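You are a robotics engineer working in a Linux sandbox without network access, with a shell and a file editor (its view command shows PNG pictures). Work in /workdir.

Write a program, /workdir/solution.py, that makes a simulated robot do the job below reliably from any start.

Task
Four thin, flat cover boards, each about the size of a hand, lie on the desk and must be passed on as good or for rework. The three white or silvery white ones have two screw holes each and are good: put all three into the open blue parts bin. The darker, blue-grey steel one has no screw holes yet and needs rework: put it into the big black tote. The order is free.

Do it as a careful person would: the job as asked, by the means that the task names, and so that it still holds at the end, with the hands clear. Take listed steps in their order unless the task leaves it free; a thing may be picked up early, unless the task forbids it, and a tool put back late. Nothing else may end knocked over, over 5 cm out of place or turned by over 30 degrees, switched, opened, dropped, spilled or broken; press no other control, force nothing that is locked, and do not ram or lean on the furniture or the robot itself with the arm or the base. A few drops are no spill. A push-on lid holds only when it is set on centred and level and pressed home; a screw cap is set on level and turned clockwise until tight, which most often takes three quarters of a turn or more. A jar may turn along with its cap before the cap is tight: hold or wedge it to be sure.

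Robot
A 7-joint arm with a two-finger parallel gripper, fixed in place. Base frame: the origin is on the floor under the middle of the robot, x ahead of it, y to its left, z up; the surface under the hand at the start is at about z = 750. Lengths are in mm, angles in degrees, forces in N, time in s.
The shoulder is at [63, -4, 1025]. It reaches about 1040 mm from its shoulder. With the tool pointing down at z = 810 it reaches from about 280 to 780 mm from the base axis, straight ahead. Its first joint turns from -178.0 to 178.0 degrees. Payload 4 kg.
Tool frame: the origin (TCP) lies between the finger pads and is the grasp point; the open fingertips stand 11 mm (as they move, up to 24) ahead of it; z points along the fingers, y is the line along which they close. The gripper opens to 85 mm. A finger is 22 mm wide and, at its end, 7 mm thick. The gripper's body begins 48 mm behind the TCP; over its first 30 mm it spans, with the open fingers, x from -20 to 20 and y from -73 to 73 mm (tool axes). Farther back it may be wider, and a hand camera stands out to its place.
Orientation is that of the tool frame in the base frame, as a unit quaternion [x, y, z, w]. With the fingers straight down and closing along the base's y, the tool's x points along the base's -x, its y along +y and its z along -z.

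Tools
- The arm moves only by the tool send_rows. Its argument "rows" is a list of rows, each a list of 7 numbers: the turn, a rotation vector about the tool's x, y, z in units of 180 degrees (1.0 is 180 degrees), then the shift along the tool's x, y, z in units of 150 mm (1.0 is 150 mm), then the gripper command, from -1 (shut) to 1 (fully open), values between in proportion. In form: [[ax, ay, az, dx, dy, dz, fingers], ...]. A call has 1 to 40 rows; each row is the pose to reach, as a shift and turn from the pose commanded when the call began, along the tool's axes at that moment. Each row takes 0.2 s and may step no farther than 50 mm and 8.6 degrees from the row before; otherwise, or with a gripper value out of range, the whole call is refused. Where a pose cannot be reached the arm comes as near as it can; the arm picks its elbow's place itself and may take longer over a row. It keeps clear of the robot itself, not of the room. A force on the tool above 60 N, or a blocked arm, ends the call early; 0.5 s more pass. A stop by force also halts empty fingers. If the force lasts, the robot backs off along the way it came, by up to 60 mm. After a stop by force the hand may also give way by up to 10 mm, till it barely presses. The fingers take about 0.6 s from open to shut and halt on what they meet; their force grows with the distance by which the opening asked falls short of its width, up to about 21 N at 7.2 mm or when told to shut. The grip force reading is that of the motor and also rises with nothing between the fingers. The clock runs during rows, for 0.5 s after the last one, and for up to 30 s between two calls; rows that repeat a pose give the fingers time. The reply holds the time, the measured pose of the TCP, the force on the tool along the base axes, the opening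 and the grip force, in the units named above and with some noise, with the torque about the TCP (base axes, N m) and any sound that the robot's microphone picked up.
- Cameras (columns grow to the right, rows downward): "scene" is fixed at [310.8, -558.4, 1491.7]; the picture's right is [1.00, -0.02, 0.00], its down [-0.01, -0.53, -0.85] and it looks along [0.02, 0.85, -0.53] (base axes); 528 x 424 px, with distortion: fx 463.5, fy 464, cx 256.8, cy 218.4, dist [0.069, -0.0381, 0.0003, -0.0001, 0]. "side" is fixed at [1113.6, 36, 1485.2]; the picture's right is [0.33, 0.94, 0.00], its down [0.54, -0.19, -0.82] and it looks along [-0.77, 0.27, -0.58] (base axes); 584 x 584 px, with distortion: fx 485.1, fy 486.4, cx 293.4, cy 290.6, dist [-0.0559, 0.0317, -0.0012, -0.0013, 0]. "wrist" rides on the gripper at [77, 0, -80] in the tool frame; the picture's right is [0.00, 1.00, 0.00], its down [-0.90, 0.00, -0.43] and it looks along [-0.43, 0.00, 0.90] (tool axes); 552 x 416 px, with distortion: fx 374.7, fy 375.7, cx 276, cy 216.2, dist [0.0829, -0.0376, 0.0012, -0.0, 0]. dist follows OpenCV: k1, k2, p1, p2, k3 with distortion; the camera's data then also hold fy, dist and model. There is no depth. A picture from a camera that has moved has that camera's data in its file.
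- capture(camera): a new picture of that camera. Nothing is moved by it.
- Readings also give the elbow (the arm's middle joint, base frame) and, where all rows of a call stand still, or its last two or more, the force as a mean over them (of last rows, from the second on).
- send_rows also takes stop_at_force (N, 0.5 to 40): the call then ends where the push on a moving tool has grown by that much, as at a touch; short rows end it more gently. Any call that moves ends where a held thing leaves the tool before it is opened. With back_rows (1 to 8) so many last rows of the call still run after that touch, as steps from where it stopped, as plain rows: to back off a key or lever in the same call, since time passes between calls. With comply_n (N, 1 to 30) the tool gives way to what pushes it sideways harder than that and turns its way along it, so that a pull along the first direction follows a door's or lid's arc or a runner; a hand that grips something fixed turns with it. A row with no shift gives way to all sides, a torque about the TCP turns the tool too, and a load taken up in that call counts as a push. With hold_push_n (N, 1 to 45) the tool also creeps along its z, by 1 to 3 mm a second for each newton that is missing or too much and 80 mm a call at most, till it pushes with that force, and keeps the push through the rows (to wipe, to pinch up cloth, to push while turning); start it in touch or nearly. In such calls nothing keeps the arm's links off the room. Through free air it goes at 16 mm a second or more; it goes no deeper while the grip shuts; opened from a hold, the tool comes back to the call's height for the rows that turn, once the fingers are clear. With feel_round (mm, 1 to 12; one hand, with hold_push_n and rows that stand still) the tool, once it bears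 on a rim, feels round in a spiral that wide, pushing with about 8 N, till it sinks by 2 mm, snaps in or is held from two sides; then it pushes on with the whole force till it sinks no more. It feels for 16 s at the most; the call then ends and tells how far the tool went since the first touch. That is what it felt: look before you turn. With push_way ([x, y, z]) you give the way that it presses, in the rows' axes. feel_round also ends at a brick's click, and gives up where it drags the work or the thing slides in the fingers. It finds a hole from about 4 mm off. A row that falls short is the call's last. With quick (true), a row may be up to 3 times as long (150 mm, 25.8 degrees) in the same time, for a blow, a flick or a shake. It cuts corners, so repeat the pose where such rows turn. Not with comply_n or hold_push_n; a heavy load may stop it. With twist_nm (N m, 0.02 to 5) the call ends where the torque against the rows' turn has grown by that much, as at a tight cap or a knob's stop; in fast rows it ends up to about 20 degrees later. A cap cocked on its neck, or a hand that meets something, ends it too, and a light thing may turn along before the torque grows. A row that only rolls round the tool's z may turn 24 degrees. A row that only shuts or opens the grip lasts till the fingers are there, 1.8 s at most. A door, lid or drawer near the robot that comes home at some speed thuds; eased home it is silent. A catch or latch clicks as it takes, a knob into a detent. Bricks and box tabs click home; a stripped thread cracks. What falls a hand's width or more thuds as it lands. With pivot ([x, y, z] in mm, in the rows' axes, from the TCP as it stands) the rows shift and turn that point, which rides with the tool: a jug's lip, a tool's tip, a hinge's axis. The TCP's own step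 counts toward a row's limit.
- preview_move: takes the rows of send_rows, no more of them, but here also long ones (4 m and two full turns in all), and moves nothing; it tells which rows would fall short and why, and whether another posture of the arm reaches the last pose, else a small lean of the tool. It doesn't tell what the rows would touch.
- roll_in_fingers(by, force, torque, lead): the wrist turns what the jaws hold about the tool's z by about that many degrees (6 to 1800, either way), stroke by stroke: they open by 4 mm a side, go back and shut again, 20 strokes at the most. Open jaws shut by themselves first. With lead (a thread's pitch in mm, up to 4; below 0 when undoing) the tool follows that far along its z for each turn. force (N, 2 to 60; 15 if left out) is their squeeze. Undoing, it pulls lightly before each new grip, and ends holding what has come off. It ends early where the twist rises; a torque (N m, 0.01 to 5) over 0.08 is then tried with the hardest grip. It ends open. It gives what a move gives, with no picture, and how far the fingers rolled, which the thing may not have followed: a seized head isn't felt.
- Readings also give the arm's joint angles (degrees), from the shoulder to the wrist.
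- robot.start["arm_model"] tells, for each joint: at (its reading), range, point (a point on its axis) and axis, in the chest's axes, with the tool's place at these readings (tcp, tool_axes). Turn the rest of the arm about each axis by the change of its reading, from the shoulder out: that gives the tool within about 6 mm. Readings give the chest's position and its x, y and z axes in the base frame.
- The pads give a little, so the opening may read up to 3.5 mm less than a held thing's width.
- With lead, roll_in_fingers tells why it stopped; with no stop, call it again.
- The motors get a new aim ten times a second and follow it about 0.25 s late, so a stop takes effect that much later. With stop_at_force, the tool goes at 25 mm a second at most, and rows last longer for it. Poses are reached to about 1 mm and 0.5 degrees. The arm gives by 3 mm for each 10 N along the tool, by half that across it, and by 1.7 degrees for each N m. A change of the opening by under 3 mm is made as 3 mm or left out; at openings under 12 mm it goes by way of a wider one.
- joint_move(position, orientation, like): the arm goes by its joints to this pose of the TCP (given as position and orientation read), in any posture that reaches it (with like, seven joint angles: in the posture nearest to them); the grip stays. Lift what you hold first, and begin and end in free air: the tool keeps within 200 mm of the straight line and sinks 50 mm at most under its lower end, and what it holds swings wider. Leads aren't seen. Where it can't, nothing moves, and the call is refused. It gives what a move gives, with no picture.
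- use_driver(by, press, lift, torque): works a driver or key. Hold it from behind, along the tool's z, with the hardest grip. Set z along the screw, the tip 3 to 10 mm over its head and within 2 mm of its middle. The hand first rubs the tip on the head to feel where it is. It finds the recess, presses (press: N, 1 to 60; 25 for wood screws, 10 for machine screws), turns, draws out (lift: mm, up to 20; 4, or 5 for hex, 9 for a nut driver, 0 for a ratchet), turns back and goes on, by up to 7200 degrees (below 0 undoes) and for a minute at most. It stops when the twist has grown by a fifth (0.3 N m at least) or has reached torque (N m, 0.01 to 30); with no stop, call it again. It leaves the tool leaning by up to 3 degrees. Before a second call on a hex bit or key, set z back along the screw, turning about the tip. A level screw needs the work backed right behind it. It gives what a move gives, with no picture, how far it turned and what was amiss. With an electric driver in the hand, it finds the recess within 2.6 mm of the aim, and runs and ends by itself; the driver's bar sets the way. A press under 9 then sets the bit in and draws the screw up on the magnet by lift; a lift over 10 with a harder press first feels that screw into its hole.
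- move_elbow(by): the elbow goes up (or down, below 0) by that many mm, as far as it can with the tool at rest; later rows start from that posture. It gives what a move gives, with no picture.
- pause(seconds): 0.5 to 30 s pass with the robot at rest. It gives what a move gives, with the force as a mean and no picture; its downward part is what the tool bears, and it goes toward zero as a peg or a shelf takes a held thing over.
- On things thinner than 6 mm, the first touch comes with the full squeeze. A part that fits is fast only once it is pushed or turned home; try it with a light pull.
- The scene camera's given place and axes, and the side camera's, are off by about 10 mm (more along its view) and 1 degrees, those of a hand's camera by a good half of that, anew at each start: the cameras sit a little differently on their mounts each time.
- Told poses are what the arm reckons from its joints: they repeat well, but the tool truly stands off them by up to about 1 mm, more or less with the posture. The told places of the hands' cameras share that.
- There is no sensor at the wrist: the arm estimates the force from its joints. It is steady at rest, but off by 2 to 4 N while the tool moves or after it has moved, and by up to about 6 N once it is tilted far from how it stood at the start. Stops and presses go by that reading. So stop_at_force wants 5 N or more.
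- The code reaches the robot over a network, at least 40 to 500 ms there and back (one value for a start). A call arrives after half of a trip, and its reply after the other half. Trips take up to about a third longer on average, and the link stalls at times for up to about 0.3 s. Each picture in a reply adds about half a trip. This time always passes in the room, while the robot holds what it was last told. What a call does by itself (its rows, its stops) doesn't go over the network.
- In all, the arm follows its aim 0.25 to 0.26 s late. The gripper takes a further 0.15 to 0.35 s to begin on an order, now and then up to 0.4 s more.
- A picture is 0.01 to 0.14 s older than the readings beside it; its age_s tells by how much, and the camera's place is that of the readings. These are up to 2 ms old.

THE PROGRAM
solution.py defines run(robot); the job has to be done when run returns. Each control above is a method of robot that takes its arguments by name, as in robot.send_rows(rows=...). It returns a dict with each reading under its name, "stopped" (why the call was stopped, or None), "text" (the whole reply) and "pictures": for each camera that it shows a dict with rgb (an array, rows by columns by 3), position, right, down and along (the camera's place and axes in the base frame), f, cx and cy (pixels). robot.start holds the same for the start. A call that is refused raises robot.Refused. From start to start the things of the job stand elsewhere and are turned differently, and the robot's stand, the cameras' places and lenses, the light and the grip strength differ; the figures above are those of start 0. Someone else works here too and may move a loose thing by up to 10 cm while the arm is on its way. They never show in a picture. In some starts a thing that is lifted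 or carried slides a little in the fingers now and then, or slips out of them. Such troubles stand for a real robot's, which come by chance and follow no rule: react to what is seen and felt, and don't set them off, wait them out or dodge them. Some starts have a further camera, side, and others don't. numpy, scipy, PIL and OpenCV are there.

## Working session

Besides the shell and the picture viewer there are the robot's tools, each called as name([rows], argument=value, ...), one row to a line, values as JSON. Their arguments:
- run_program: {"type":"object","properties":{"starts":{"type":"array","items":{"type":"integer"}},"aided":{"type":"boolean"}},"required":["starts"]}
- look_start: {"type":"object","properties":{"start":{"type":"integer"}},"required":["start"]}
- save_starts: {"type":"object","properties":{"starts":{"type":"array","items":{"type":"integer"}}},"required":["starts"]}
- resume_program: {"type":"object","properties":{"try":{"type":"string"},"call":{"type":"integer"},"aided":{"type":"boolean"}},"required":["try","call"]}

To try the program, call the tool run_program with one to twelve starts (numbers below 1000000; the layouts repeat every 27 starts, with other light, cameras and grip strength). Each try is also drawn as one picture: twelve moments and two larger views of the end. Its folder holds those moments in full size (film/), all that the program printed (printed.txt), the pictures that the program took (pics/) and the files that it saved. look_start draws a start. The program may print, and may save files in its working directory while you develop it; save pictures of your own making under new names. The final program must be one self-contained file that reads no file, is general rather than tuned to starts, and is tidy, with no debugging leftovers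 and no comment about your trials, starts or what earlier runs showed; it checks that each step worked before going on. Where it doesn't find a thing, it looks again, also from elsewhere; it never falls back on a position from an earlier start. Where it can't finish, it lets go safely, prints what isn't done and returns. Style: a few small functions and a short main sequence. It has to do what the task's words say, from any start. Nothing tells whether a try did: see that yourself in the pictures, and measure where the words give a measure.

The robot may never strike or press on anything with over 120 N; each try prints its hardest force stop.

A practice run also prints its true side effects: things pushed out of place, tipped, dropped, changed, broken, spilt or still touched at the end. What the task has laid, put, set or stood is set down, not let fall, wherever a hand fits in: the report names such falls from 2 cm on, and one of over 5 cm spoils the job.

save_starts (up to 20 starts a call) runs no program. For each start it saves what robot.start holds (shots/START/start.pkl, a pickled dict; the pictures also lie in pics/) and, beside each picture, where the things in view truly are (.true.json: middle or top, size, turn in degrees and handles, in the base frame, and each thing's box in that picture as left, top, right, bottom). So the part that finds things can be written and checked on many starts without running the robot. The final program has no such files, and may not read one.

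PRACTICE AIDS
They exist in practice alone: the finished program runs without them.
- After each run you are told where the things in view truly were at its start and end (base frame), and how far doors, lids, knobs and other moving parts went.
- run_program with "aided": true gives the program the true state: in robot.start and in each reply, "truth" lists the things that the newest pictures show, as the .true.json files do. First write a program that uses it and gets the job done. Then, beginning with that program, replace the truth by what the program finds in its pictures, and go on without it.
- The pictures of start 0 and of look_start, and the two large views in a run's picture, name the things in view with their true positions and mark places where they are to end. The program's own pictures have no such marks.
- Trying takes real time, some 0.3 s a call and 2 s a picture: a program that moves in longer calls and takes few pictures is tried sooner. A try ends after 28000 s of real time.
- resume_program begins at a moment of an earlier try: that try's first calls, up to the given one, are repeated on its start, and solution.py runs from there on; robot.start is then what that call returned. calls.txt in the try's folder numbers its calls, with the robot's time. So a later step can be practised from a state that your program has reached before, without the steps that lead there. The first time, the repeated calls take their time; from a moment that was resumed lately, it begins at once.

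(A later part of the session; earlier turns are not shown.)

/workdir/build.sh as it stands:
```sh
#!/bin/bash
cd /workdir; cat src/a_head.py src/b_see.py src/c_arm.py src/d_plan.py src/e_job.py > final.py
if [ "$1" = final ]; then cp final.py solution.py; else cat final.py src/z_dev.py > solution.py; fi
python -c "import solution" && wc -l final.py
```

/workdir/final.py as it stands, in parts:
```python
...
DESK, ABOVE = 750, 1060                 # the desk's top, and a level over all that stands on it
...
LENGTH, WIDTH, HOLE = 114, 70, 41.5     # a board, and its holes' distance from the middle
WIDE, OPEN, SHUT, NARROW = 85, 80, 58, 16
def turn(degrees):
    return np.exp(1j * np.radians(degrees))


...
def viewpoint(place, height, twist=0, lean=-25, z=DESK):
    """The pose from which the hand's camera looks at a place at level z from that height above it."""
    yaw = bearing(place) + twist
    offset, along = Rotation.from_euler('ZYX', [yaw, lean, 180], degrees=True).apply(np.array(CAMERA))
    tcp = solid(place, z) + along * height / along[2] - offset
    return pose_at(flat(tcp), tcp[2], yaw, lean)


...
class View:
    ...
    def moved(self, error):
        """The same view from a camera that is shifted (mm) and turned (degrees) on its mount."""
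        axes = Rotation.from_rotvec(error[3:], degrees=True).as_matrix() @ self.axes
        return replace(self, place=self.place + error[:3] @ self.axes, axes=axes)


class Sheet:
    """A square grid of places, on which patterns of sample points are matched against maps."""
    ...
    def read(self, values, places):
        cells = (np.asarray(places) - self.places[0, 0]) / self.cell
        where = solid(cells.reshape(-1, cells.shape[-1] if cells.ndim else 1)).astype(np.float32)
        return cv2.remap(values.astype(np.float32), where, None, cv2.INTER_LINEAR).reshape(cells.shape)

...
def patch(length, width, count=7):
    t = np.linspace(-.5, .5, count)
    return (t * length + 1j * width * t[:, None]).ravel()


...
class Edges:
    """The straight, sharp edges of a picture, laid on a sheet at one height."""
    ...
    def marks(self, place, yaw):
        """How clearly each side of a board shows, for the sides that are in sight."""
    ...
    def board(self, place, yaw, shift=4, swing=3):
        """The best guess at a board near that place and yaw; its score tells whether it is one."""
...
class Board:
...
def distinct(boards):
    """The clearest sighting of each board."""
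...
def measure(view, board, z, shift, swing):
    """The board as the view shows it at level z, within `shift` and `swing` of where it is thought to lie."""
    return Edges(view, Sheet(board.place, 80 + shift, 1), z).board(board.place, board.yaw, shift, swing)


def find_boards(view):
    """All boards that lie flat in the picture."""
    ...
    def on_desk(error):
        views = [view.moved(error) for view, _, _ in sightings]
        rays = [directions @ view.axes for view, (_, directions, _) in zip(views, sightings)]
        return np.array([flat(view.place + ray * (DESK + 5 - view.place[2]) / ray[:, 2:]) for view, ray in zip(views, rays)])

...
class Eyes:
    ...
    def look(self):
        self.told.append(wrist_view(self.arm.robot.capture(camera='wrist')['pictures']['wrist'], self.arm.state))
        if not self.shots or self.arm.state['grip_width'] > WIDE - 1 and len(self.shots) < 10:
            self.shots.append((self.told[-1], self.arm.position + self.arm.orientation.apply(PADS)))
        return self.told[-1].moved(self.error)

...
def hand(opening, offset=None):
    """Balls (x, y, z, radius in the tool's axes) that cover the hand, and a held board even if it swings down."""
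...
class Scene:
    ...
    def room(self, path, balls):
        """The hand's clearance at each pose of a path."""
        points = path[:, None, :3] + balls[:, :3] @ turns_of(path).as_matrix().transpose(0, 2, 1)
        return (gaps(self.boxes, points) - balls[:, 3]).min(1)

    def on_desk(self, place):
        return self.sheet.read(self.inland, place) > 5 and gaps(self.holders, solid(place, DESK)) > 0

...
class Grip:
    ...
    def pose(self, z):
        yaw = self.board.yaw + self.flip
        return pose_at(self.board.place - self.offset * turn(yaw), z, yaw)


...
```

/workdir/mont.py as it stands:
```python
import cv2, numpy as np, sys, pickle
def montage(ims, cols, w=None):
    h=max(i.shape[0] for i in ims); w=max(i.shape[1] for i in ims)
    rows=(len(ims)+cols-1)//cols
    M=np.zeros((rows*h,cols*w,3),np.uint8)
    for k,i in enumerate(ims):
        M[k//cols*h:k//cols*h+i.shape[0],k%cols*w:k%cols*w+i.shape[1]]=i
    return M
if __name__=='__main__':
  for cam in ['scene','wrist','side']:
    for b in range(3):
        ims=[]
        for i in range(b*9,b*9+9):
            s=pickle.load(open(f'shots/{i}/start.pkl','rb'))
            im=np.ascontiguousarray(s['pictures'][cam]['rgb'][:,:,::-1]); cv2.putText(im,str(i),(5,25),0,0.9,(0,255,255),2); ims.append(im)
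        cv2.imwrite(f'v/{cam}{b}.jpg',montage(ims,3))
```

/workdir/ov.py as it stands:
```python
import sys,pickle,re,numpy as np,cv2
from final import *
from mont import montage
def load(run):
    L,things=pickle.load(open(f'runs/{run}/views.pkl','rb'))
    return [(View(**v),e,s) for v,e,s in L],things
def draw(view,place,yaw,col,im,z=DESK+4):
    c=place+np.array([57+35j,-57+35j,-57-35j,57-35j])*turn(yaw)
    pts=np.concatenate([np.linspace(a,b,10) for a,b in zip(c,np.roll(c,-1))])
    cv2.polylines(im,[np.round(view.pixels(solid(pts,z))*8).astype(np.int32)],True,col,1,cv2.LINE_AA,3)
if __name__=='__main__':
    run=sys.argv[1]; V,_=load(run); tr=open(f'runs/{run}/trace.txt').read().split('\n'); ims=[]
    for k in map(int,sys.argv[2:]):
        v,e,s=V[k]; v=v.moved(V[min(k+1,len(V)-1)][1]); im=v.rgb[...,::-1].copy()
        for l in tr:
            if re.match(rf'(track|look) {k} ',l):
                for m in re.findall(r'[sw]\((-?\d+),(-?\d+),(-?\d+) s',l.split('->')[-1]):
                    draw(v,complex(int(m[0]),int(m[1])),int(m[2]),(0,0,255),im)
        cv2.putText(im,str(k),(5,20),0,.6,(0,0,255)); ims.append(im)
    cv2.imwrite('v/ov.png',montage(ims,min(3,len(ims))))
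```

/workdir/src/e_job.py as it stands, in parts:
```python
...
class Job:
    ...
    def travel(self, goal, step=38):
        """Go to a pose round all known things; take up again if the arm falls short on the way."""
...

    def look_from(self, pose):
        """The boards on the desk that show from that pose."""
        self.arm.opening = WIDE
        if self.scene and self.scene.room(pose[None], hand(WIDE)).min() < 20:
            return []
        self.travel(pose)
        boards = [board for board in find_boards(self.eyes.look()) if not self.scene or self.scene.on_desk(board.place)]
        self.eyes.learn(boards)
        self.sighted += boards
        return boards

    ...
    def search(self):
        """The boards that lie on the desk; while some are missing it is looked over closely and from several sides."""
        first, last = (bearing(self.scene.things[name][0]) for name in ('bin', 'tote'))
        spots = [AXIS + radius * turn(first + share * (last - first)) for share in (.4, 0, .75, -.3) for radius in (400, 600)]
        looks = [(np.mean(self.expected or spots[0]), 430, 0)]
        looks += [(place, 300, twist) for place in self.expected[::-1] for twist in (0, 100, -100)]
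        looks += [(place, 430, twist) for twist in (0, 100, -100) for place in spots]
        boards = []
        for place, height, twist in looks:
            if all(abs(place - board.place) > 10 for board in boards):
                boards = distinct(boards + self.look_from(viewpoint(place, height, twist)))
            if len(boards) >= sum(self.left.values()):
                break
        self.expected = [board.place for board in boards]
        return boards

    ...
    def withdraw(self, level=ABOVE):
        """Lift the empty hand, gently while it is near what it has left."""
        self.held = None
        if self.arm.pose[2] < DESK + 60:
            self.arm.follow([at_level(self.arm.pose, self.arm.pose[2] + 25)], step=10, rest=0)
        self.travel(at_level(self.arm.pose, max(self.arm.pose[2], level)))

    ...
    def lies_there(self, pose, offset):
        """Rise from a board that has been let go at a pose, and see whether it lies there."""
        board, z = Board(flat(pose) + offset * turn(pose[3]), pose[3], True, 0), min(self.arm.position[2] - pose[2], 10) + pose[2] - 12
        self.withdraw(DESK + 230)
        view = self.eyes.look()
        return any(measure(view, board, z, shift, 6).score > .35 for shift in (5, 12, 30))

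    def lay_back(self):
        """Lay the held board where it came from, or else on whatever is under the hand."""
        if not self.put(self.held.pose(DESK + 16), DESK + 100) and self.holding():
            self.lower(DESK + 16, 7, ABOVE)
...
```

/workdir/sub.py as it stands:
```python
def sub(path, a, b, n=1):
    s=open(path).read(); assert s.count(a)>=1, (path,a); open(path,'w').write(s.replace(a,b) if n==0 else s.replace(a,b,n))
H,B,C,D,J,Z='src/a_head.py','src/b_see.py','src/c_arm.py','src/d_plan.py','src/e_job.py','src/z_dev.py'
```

```bash
cd /workdir && echo 293; grep -n -A14 "^  berth.* 773 " runs/022_start293/trace.txt | sed -n '/trestle/,$p' | head -5; grep -n -B8 -A4 "^put True.* 773 " runs/022_start293/trace.txt | cut -c1-150; grep "^check" runs/022_start293/trace.txt | head -3;  echo 290; sed -n 1,45p runs/022_start290/trace.txt | grep -v locate | cut -c1-150; echo 294; sed -n '/^pick/,/^check/p' runs/022_start294/trace.txt | head -40 | cut -c1-190
```

```text
293
71-   go 1 [443 467 756 -42 0.00] -> [443 467 764] [-1.20 0.80 0.60] 78 0.00 101 stopped in row 5: the force on the tool changed by as much as was ask
72-   go 1 [443 467 765 -42 0.00] -> [443 468 766] [-1.70 1.20 2.7] 70 44 103 
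73-   go 1 [443 467 795 -42 0.00] -> [443 467 793] [-1.80 2.0 -2.1] 70 43 104 
74-  berth [[4.7 839 773 -42 0.00] 25.3]
75-   go 4 [4.7 839 980 -42 0.00] -> [6.2 841 980] [-1.70 1.30 -2.1] 70 44 111 
76-   go 1 [4.7 839 798 -42 0.00] -> [4.7 838 800] [-1.40 1.60 1.20] 70 44 119 
77-   go 1 [4.7 839 766 -42 0.00] -> [5.0 838 786] [-0.20 0.70 0.40] 70 44 121 stopped in row 7: the force on the tool changed by as much as was aske
78-   go 1 [5.0 838 786 -42 0.00] -> [4.3 839 786] [-0.80 1.00 -0.30] 78 0.60 123 
79:put True [4.7 839 773 -42 0.00] [4.3 839 786]
80-   go 1 [5.0 838 810 -42 0.00] -> [6.0 839 810] [-0.50 1.20 -1.00] 78 0.00 124 
81-   go 3 [5.0 838 980 -42 0.00] -> [4.6 838 981] [-0.90 1.40 -0.20] 78 0.10 127 
82-check 15 w(28,818,-42 s0.00) 771 -> s(28,820,-43 s0.00)
83-check 15 w(28,818,-42 s0.00) 771 -> s(28,820,-43 s0.00)
check 15 w(28,818,-42 s0.00) 771 -> s(28,820,-43 s0.00)
check 15 w(28,818,-42 s0.00) 771 -> s(28,820,-43 s0.00)
check 15 w(28,818,-42 s0.00) 771 -> s(28,820,-43 s0.00)
290
   go 2 [433 70 1150 180 0.00] -> [433 71 1150] [-0.50 1.80 -1.40] 85 0.00 1.60 
straighten [11.9 9.1 1.70 78 -0.10 94 0.30]
   go 1 [372 59 1185 180 0.00] -> [371 59 1185] [1.40 1.20 0.20] 85 0.10 15.4 
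   go 1 [248 468 1110 68 -35] -> [248 469 1110] [1.10 0.90 -0.70] 85 0.00 20.6 
look 0 [] [0.00 0.00 0.00 0.00 0.00 0.00]
   go 1 [446 325 1110 40 -35] -> [446 323 1110] [-0.90 2.5 0.40] 85 0.00 25.2 
look 1 [w(431,265,128 s1.27) w(510,389,50 s1.22)] [0.02 0.86 12.0 0.14 -0.01 0.00]
   go 1 [553 106 1110 12.1 -35] -> [553 106 1111] [0.10 2.8 -1.70] 85 0.00 29.6 
look 2 [] [-3.9 2.8 7.6 0.26 0.17 -0.05]
   go 1 [406 132 1122 21.0 -30] -> [405 133 1123] [0.80 0.50 -0.40] 85 0.00 36 
look 3 [w(426,270,128 s1.21) w(504,392,50 s1.21) s(358,431,78 s0.76)] [-4.9 3.5 7.8 0.33 -0.29 -0.12]
   go 1 [558 17.3 1122 56 -30] -> [558 17.9 1122] [-1.00 2.4 -1.00] 85 0.00 41 
look 4 [w(426,265,128 s0.97)] [-5.2 4.3 7.2 -0.08 -0.43 -0.05]
inspect drill [(453,151) 334 0.36] drill[(586,61) 141]
   go 1 [597 170 1130 17.6 -35] -> [597 171 1130] [0.20 0.90 0.50] 85 0.00 48 
look 5 [] [-5.2 4.3 7.2 -0.08 -0.43 -0.05]
inspect bin [(692,200) 136 0.52] bin[(695,197) 135]
   go 2 [422 115 1150 17.6 0.00] -> [423 115 1150] [1.30 0.90 0.60] 85 0.00 54 
straighten [18.1 9.1 0.80 77 -0.10 94 0.40]
   go 1 [360 -179 1200 -31 -35] -> [358 -179 1200] [-1.90 2.0 -0.30] 85 0.00 61 
look 6 [] [-5.2 4.3 7.2 -0.08 -0.43 -0.05]
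   go 1 [473 -170 1200 39 -35] -> [473 -170 1200] [-0.40 -0.20 1.90] 85 0.00 67 
look 7 [] [-5.2 4.3 7.2 -0.08 -0.43 -0.05]
   go 2 [411 -144 1150 39 0.00] -> [412 -144 1150] [-0.80 0.00 0.20] 85 0.10 72 
straighten [-20.3 9.0 2.6 78 -0.20 94 0.50]
   go 1 [508 63 1200 -53 -35] -> [507 63 1202] [-1.70 0.80 0.60] 85 0.10 81 
look 8 [] [-5.2 4.3 7.2 -0.08 -0.43 -0.05]
inspect tote [(454,-236) 56 0.29] 
   go 1 [545 -138 1110 -15.9 -35] -> [545 -139 1109] [-1.00 1.10 0.70] 85 0.00 87 
look 9 [] [-5.2 4.3 7.2 -0.08 -0.43 -0.05]
   go 1 [513 222 1110 26.1 -35] -> [512 223 1110] [1.20 0.10 -0.70] 85 0.20 92 
look 10 [w(428,266,128 s1.26) w(506,388,50 s1.19)] [-5.2 4.6 7.2 -0.09 -0.43 -0.07]
   go 1 [356 409 1110 54 -35] -> [356 408 1111] [1.80 1.30 -0.10] 85 0.10 96 
look 11 [w(506,388,50 s1.21) s(358,430,77 s0.57)] [-5.3 4.6 7.1 -0.08 -0.45 -0.05]
   go 1 [129 500 1110 82 -35] -> [129 500 1110] [1.60 0.80 -1.10] 85 0.10 101 
look 12 [] [-5.3 4.6 7.1 -0.08 -0.45 -0.05]
294
pick True grip(s(489,530,135 s0.66) f0 o32 w80 m48)
trestle [470 368 771 20.2 0.00]
   go 3 [470 368 796 20.2 0.00] -> [484 403 821] [1.50 0.60 1.50] 58 0.10 79 stopped in row 14: the held thing left the tool; the commanded pose is
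   TEXT [53 50 18.2 74 -16.3 59 17.1] [stopped in row 14: the held thing left the tool; the commanded pose is now the measured one]
put False [470 368 771 20.2 0.00] [484 403 821]
  berth [[125 726 773 138 0.00] 24.3]
   go 3 [484 403 1060 51 0.00] -> [483 403 1060] [0.90 0.50 1.60] 58 0.00 81 
   go 3 [432 327 1075 41 -25.0] -> [432 326 1074] [0.90 1.30 1.20] 85 0.00 83 
look 12 [w(343,366,43 s1.25) w(480,235,54 s1.12) s(498,455,59 s0.64)] [0.66 -1.66 -5.6 -0.07 -0.32 0.31]
   go 3 [460 380 945 44 -25.0] -> [460 380 945] [1.50 0.10 1.80] 85 0.10 86 
look 13 [s(498,454,59 s0.59)] [0.66 -1.66 -5.6 -0.07 -0.32 0.31]
   go 3 [510 383 945 144 -25.0] -> [510 382 946] [0.20 0.40 1.10] 85 0.10 92 
look 14 [w(343,366,43 s1.20) s(498,453,59 s0.56)] [0.73 -1.71 -5.5 -0.06 -0.31 0.31]
   go 3 [465 431 945 -56 -25.0] -> [466 431 945] [2.2 0.10 1.40] 85 0.10 100 
look 15 [w(481,235,54 s0.99)] [0.89 -1.68 -5.5 -0.06 -0.30 0.31]
   go 3 [495 365 945 40 -25.0] -> [495 366 945] [1.00 0.40 1.40] 85 0.20 106 
look 16 [s(497,455,58 s0.59)] [0.89 -1.68 -5.5 -0.06 -0.30 0.31]
   go 3 [546 365 945 140 -25.0] -> [545 365 945] [1.10 -1.00 1.10] 85 0.10 112 
look 17 [w(343,366,43 s1.24)] [0.93 -1.73 -5.4 -0.06 -0.29 0.31]
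   go 3 [504 415 945 -60 -25.0] -> [503 415 945] [1.50 -1.00 1.10] 85 0.00 120 
look 18 [w(480,235,54 s0.80)] [1.05 -1.85 -5.4 -0.05 -0.28 0.32]
   go 3 [312 268 1075 47 -25.0] -> [313 267 1074] [2.4 1.40 2.2] 85 0.10 126 
look 19 [w(343,366,43 s1.26) w(481,235,54 s1.03)] [1.16 -1.84 -5.5 -0.05 -0.27 0.33]
   go 3 [449 414 1075 47 -25.0] -> [449 414 1075] [0.30 0.40 1.20] 85 0.00 130 
look 20 [w(343,366,43 s1.27) s(499,453,59 s0.55)] [1.21 -1.78 -5.5 -0.06 -0.27 0.34]
   go 2 [320 277 1150 47 0.00] -> [320 277 1150] [0.90 -0.40 0.30] 85 0.10 135 
straighten [46 9.2 -0.10 77 0.10 94 0.20]
   go 3 [405 129 1075 20.6 -25.0] -> [403 129 1075] [2.0 0.50 1.80] 85 0.10 140 
look 21 [w(344,366,43 s1.25) w(480,235,54 s1.05)] [1.55 -1.52 -5.5 -0.09 -0.22 0.35]
   go 3 [592 199 1075 20.6 -25.0] -> [593 200 1076] [2.5 -0.20 0.90] 85 0.20 144 
look 22 [w(480,235,54 s0.93)] [1.65 -1.47 -5.5 -0.10 -0.21 0.34]
   go 3 [187 345 1075 70 -25.0] -> [187 346 1075] [3.5 -0.10 1.50] 85 0.00 149 
look 23 [w(344,366,43 s1.24)] [1.75 -1.47 -5.4 -0.10 -0.19 0.34]
   go 3 [257 533 1075 70 -25.0] -> [257 533 1075] [1.10 -0.10 1.40] 85 0.20 153 
look 24 [] [1.75 -1.47 -5.4 -0.10 -0.19 0.34]
   go 3 [428 5.6 1075 0.88 -25.0] -> [425 4.2 1075] [2.4 0.60 1.70] 85 0.10 159 
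look 25 [w(480,236,54 s0.79)] [1.78 -1.48 -5.3 -0.10 -0.19 0.35]
   go 3 [628 8.7 1075 0.88 -25.0] -> [629 9.3 1074] [1.30 0.50 1.60] 85 0.00 163 
look 26 [] [1.78 -1.48 -5.3 -0.10 -0.19 0.35]
   go 3 [361 274 1075 147 -25.0] -> [360 274 1075] [2.0 1.10 1.70] 85 0.10 170 
```

```bash
cd /workdir && python - <<'E'
from ov import *
ims=[]
for run,k in [('022_start293',15),('022_start294',12),('022_start294',13),('022_start294',16),('022_start290',6),('022_start290',7)]:
    V,_=load(run); im=V[k][0].rgb[...,::-1].copy(); cv2.putText(im,f'{run[-3:]} {k}',(5,20),0,.6,(0,0,255)); ims.append(im)
cv2.imwrite('v/a.png',montage(ims,3))
V,_=load('022_start293'); v=V[15][0].moved(V[15][1]); ed=Edges(v,Sheet(28+818j,85,1),771); 
inside = 28+820j + patch(LENGTH - 20, WIDTH - 20, 11) * turn(-43)
print(ed.bright,[np.median(ed.sheet.read(ed.colours[..., i], inside)) for i in range(3)],np.percentile(ed.sheet.read(ed.strength, inside), 75), ed.marks(28+820j,-43))
E
sed -n '/^look 3[0-9]/,/^check/p' runs/022_start294/trace.txt | grep -A32 "^track" | head -60 | cut -c1-170
```

```text
90.0 [np.float32(80.04126), np.float32(79.125), np.float32(71.87134)] 0.004880839 [0.87410474]
track 43 s(498,455,59 s0.64) -> s(497,453,57 s0.71) [1.82 -0.99 -5.3 -0.17 -0.20 0.38]
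   go 1 [480 426 788 57 0.00] -> [480 426 788] [2.2 -0.20 2.4] 80 0.00 263 
track 44 s(497,453,57 s0.71) -> s(495,449,57 s0.60) [1.82 -0.99 -5.3 -0.17 -0.20 0.38]
   go 1 [478 422 780 57 0.00] -> [478 422 780] [1.80 0.00 2.5] 80 0.00 265 
   go 1 [478 422 756 57 0.00] -> [478 422 767] [0.50 -0.10 3.3] 80 0.20 267 stopped in row 7: the force on the tool changed by as much as was aske
   go 1 [478 422 756 57 0.00] -> [479 422 767] [0.00 0.40 4.6] 80 0.10 268 stopped in row 4: the force on the tool changed by as much as was aske
   go 1 [479 422 756 57 0.00] -> [484 421 764] [2.8 -3.1 13.1] 83 6.9 270 
   go 1 [479 422 765 57 0.00] -> [478 426 771] [-0.30 0.10 21.7] 70 42 272 
   go 1 [479 422 795 57 0.00] -> [477 419 781] [0.70 0.70 0.60] 70 41 273 
   TEXT [38 55 -12.1 71 9.9 56 6.7] []
pick True grip(s(495,449,57 s0.60) f0 o32 w80 m51)
trestle [379 327 771 133 0.00]
   go 3 [379 327 796 133 0.00] -> [379 327 796] [1.00 -0.10 0.10] 70 41 277 
   go 1 [379 327 796 133 0.00] -> [380 327 796] [1.60 -0.10 -0.50] 70 42 278 
   go 1 [379 327 764 133 0.00] -> [379 327 769] [1.10 -0.30 1.00] 70 42 281 stopped in row 10: the force on the tool changed by as much as was ask
   go 1 [379 327 769 133 0.00] -> [379 328 769] [1.60 -0.20 1.60] 78 0.00 282 
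put True [379 327 771 133 0.00] [379 328 769]
   go 1 [379 327 756 133 0.00] -> [378 327 764] [2.2 0.50 3.0] 78 0.20 284 stopped in row 4: the force on the tool changed by as much as was aske
   go 1 [378 327 765 133 0.00] -> [379 327 766] [1.10 0.40 4.7] 70 42 286 
   go 1 [378 327 795 133 0.00] -> [378 326 794] [1.20 0.80 -0.50] 70 42 287 
  berth [[125 726 773 138 0.00] 24.3]
   go 4 [125 726 980 138 0.00] -> [123 724 980] [0.80 -0.70 0.80] 70 42 293 
   go 1 [125 726 798 138 0.00] -> [125 726 798] [2.4 -0.30 -1.00] 70 42 301 
   go 1 [125 726 766 138 0.00] -> [124 728 774] [0.30 0.70 2.5] 70 42 304 stopped in row 9: the force on the tool changed by as much as was aske
   go 1 [124 728 774 138 0.00] -> [124 729 774] [0.80 1.10 1.50] 78 0.10 306 
put True [125 726 773 138 0.00] [124 729 774]
   go 1 [124 728 799 138 0.00] -> [124 729 800] [0.00 0.50 1.30] 78 0.00 307 
   go 3 [124 728 980 138 0.00] -> [125 729 980] [1.10 0.30 1.90] 78 0.00 309 
check 45 w(101,747,138 s0.00) 762 -> s(98,752,139 s0.90)
```

View /workdir/v/a.png

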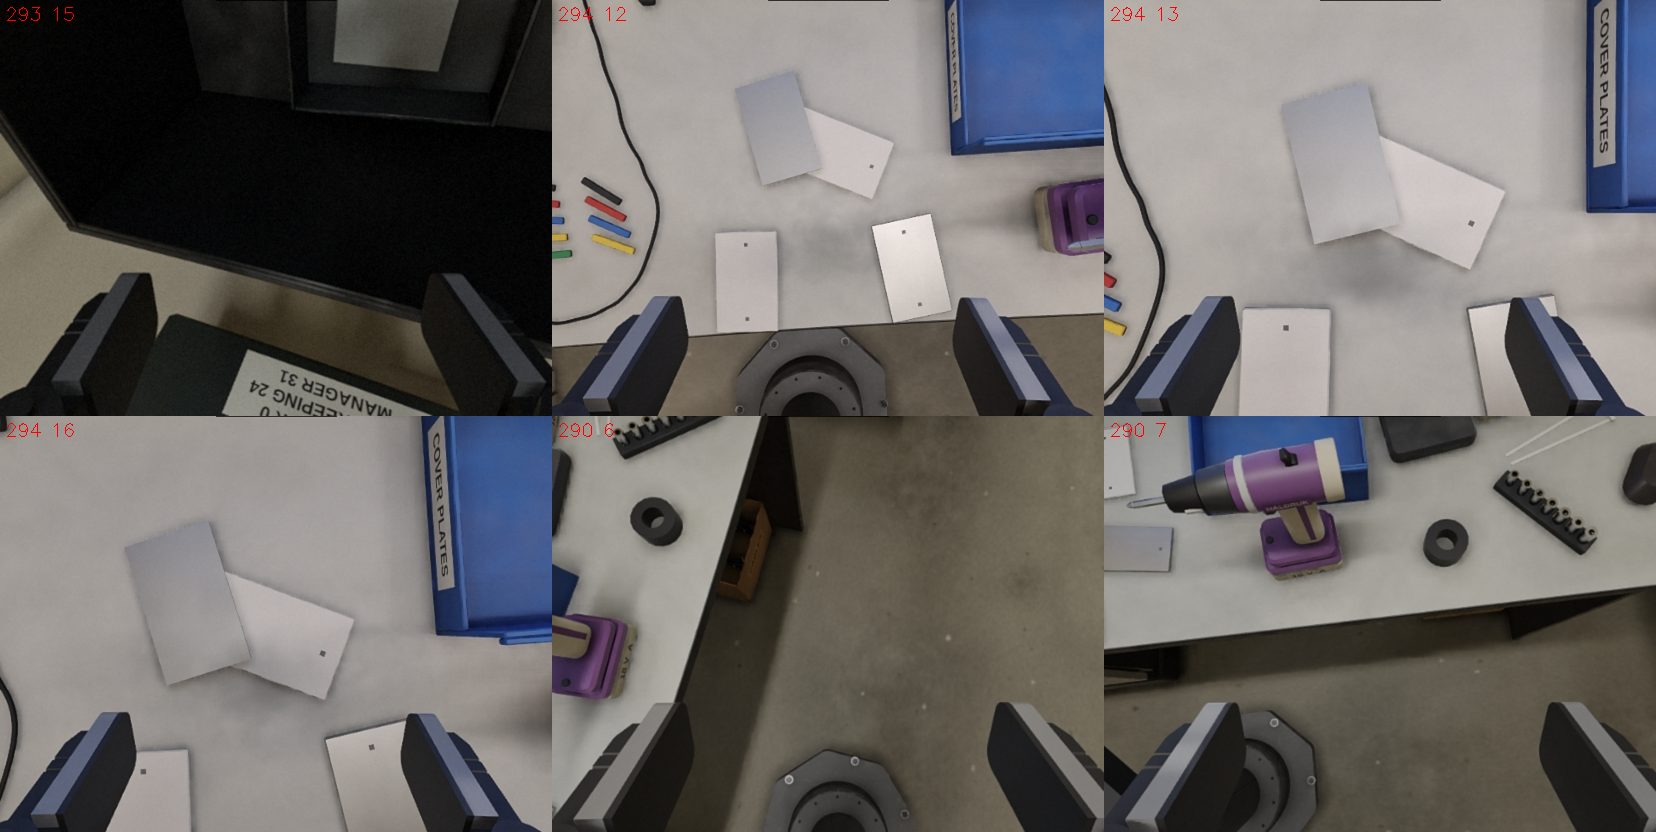

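```bash
cd /workdir && cat > e4.py <<'E'
from sub import *
sub(J,'''        self.withdraw(DESK + 230)
        view = self.eyes.look()
        return any(measure(view, board, z, shift, 6).score > .35 for shift in (5, 12, 30))
''','''        self.withdraw(DESK + 230)
        for lookout in (self.arm.pose, viewpoint(board.place, 470, lean=-35)):
            view = self.view_from(lookout)
            if any(measure(view, board, z, shift, 6).score > .35 for shift in (5, 12, 30)):
                return True
        return False
''')
sub(J,'''    def look_from(self, pose):
        """The boards on the desk that show from that pose."""
        self.arm.opening = WIDE
        if self.scene and self.scene.room(pose[None], hand(WIDE)).min() < 20:
            return []
        self.travel(pose)
        boards = [board for board in find_boards(self.eyes.look()) if not self.scene or self.scene.on_desk(board.place)]
''','''    def view_from(self, pose):
        """A picture from that pose, or from where the hand is if there is no room for it there."""
        if pose is not self.arm.pose and (not self.scene or self.scene.room(pose[None], hand(WIDE)).min() > 20):
            self.arm.opening = WIDE
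            self.travel(pose)
        return self.eyes.look()

    def look_from(self, pose):
        """The boards on the desk that show from that pose."""
        boards = [board for board in find_boards(self.view_from(pose)) if not self.scene or self.scene.on_desk(board.place)]
''')
sub(J,'''        for place, height, twist in looks:
            if all(abs(place - board.place) > 10 for board in boards):
                boards = distinct(boards + self.look_from(viewpoint(place, height, twist)))
            if len(boards) >= sum(self.left.values()):
                break
''','''        for count, (place, height, twist) in enumerate(looks, 1):
            if all(abs(place - board.place) > 10 for board in boards):
                boards = distinct(boards + self.look_from(viewpoint(place, height, twist)))
            if len(boards) >= sum(self.left.values()) or boards and count >= len(looks) - 2 * len(spots):
                break
''')
E
python e4.py && ./build.sh
```

```text
1002 final.py
```

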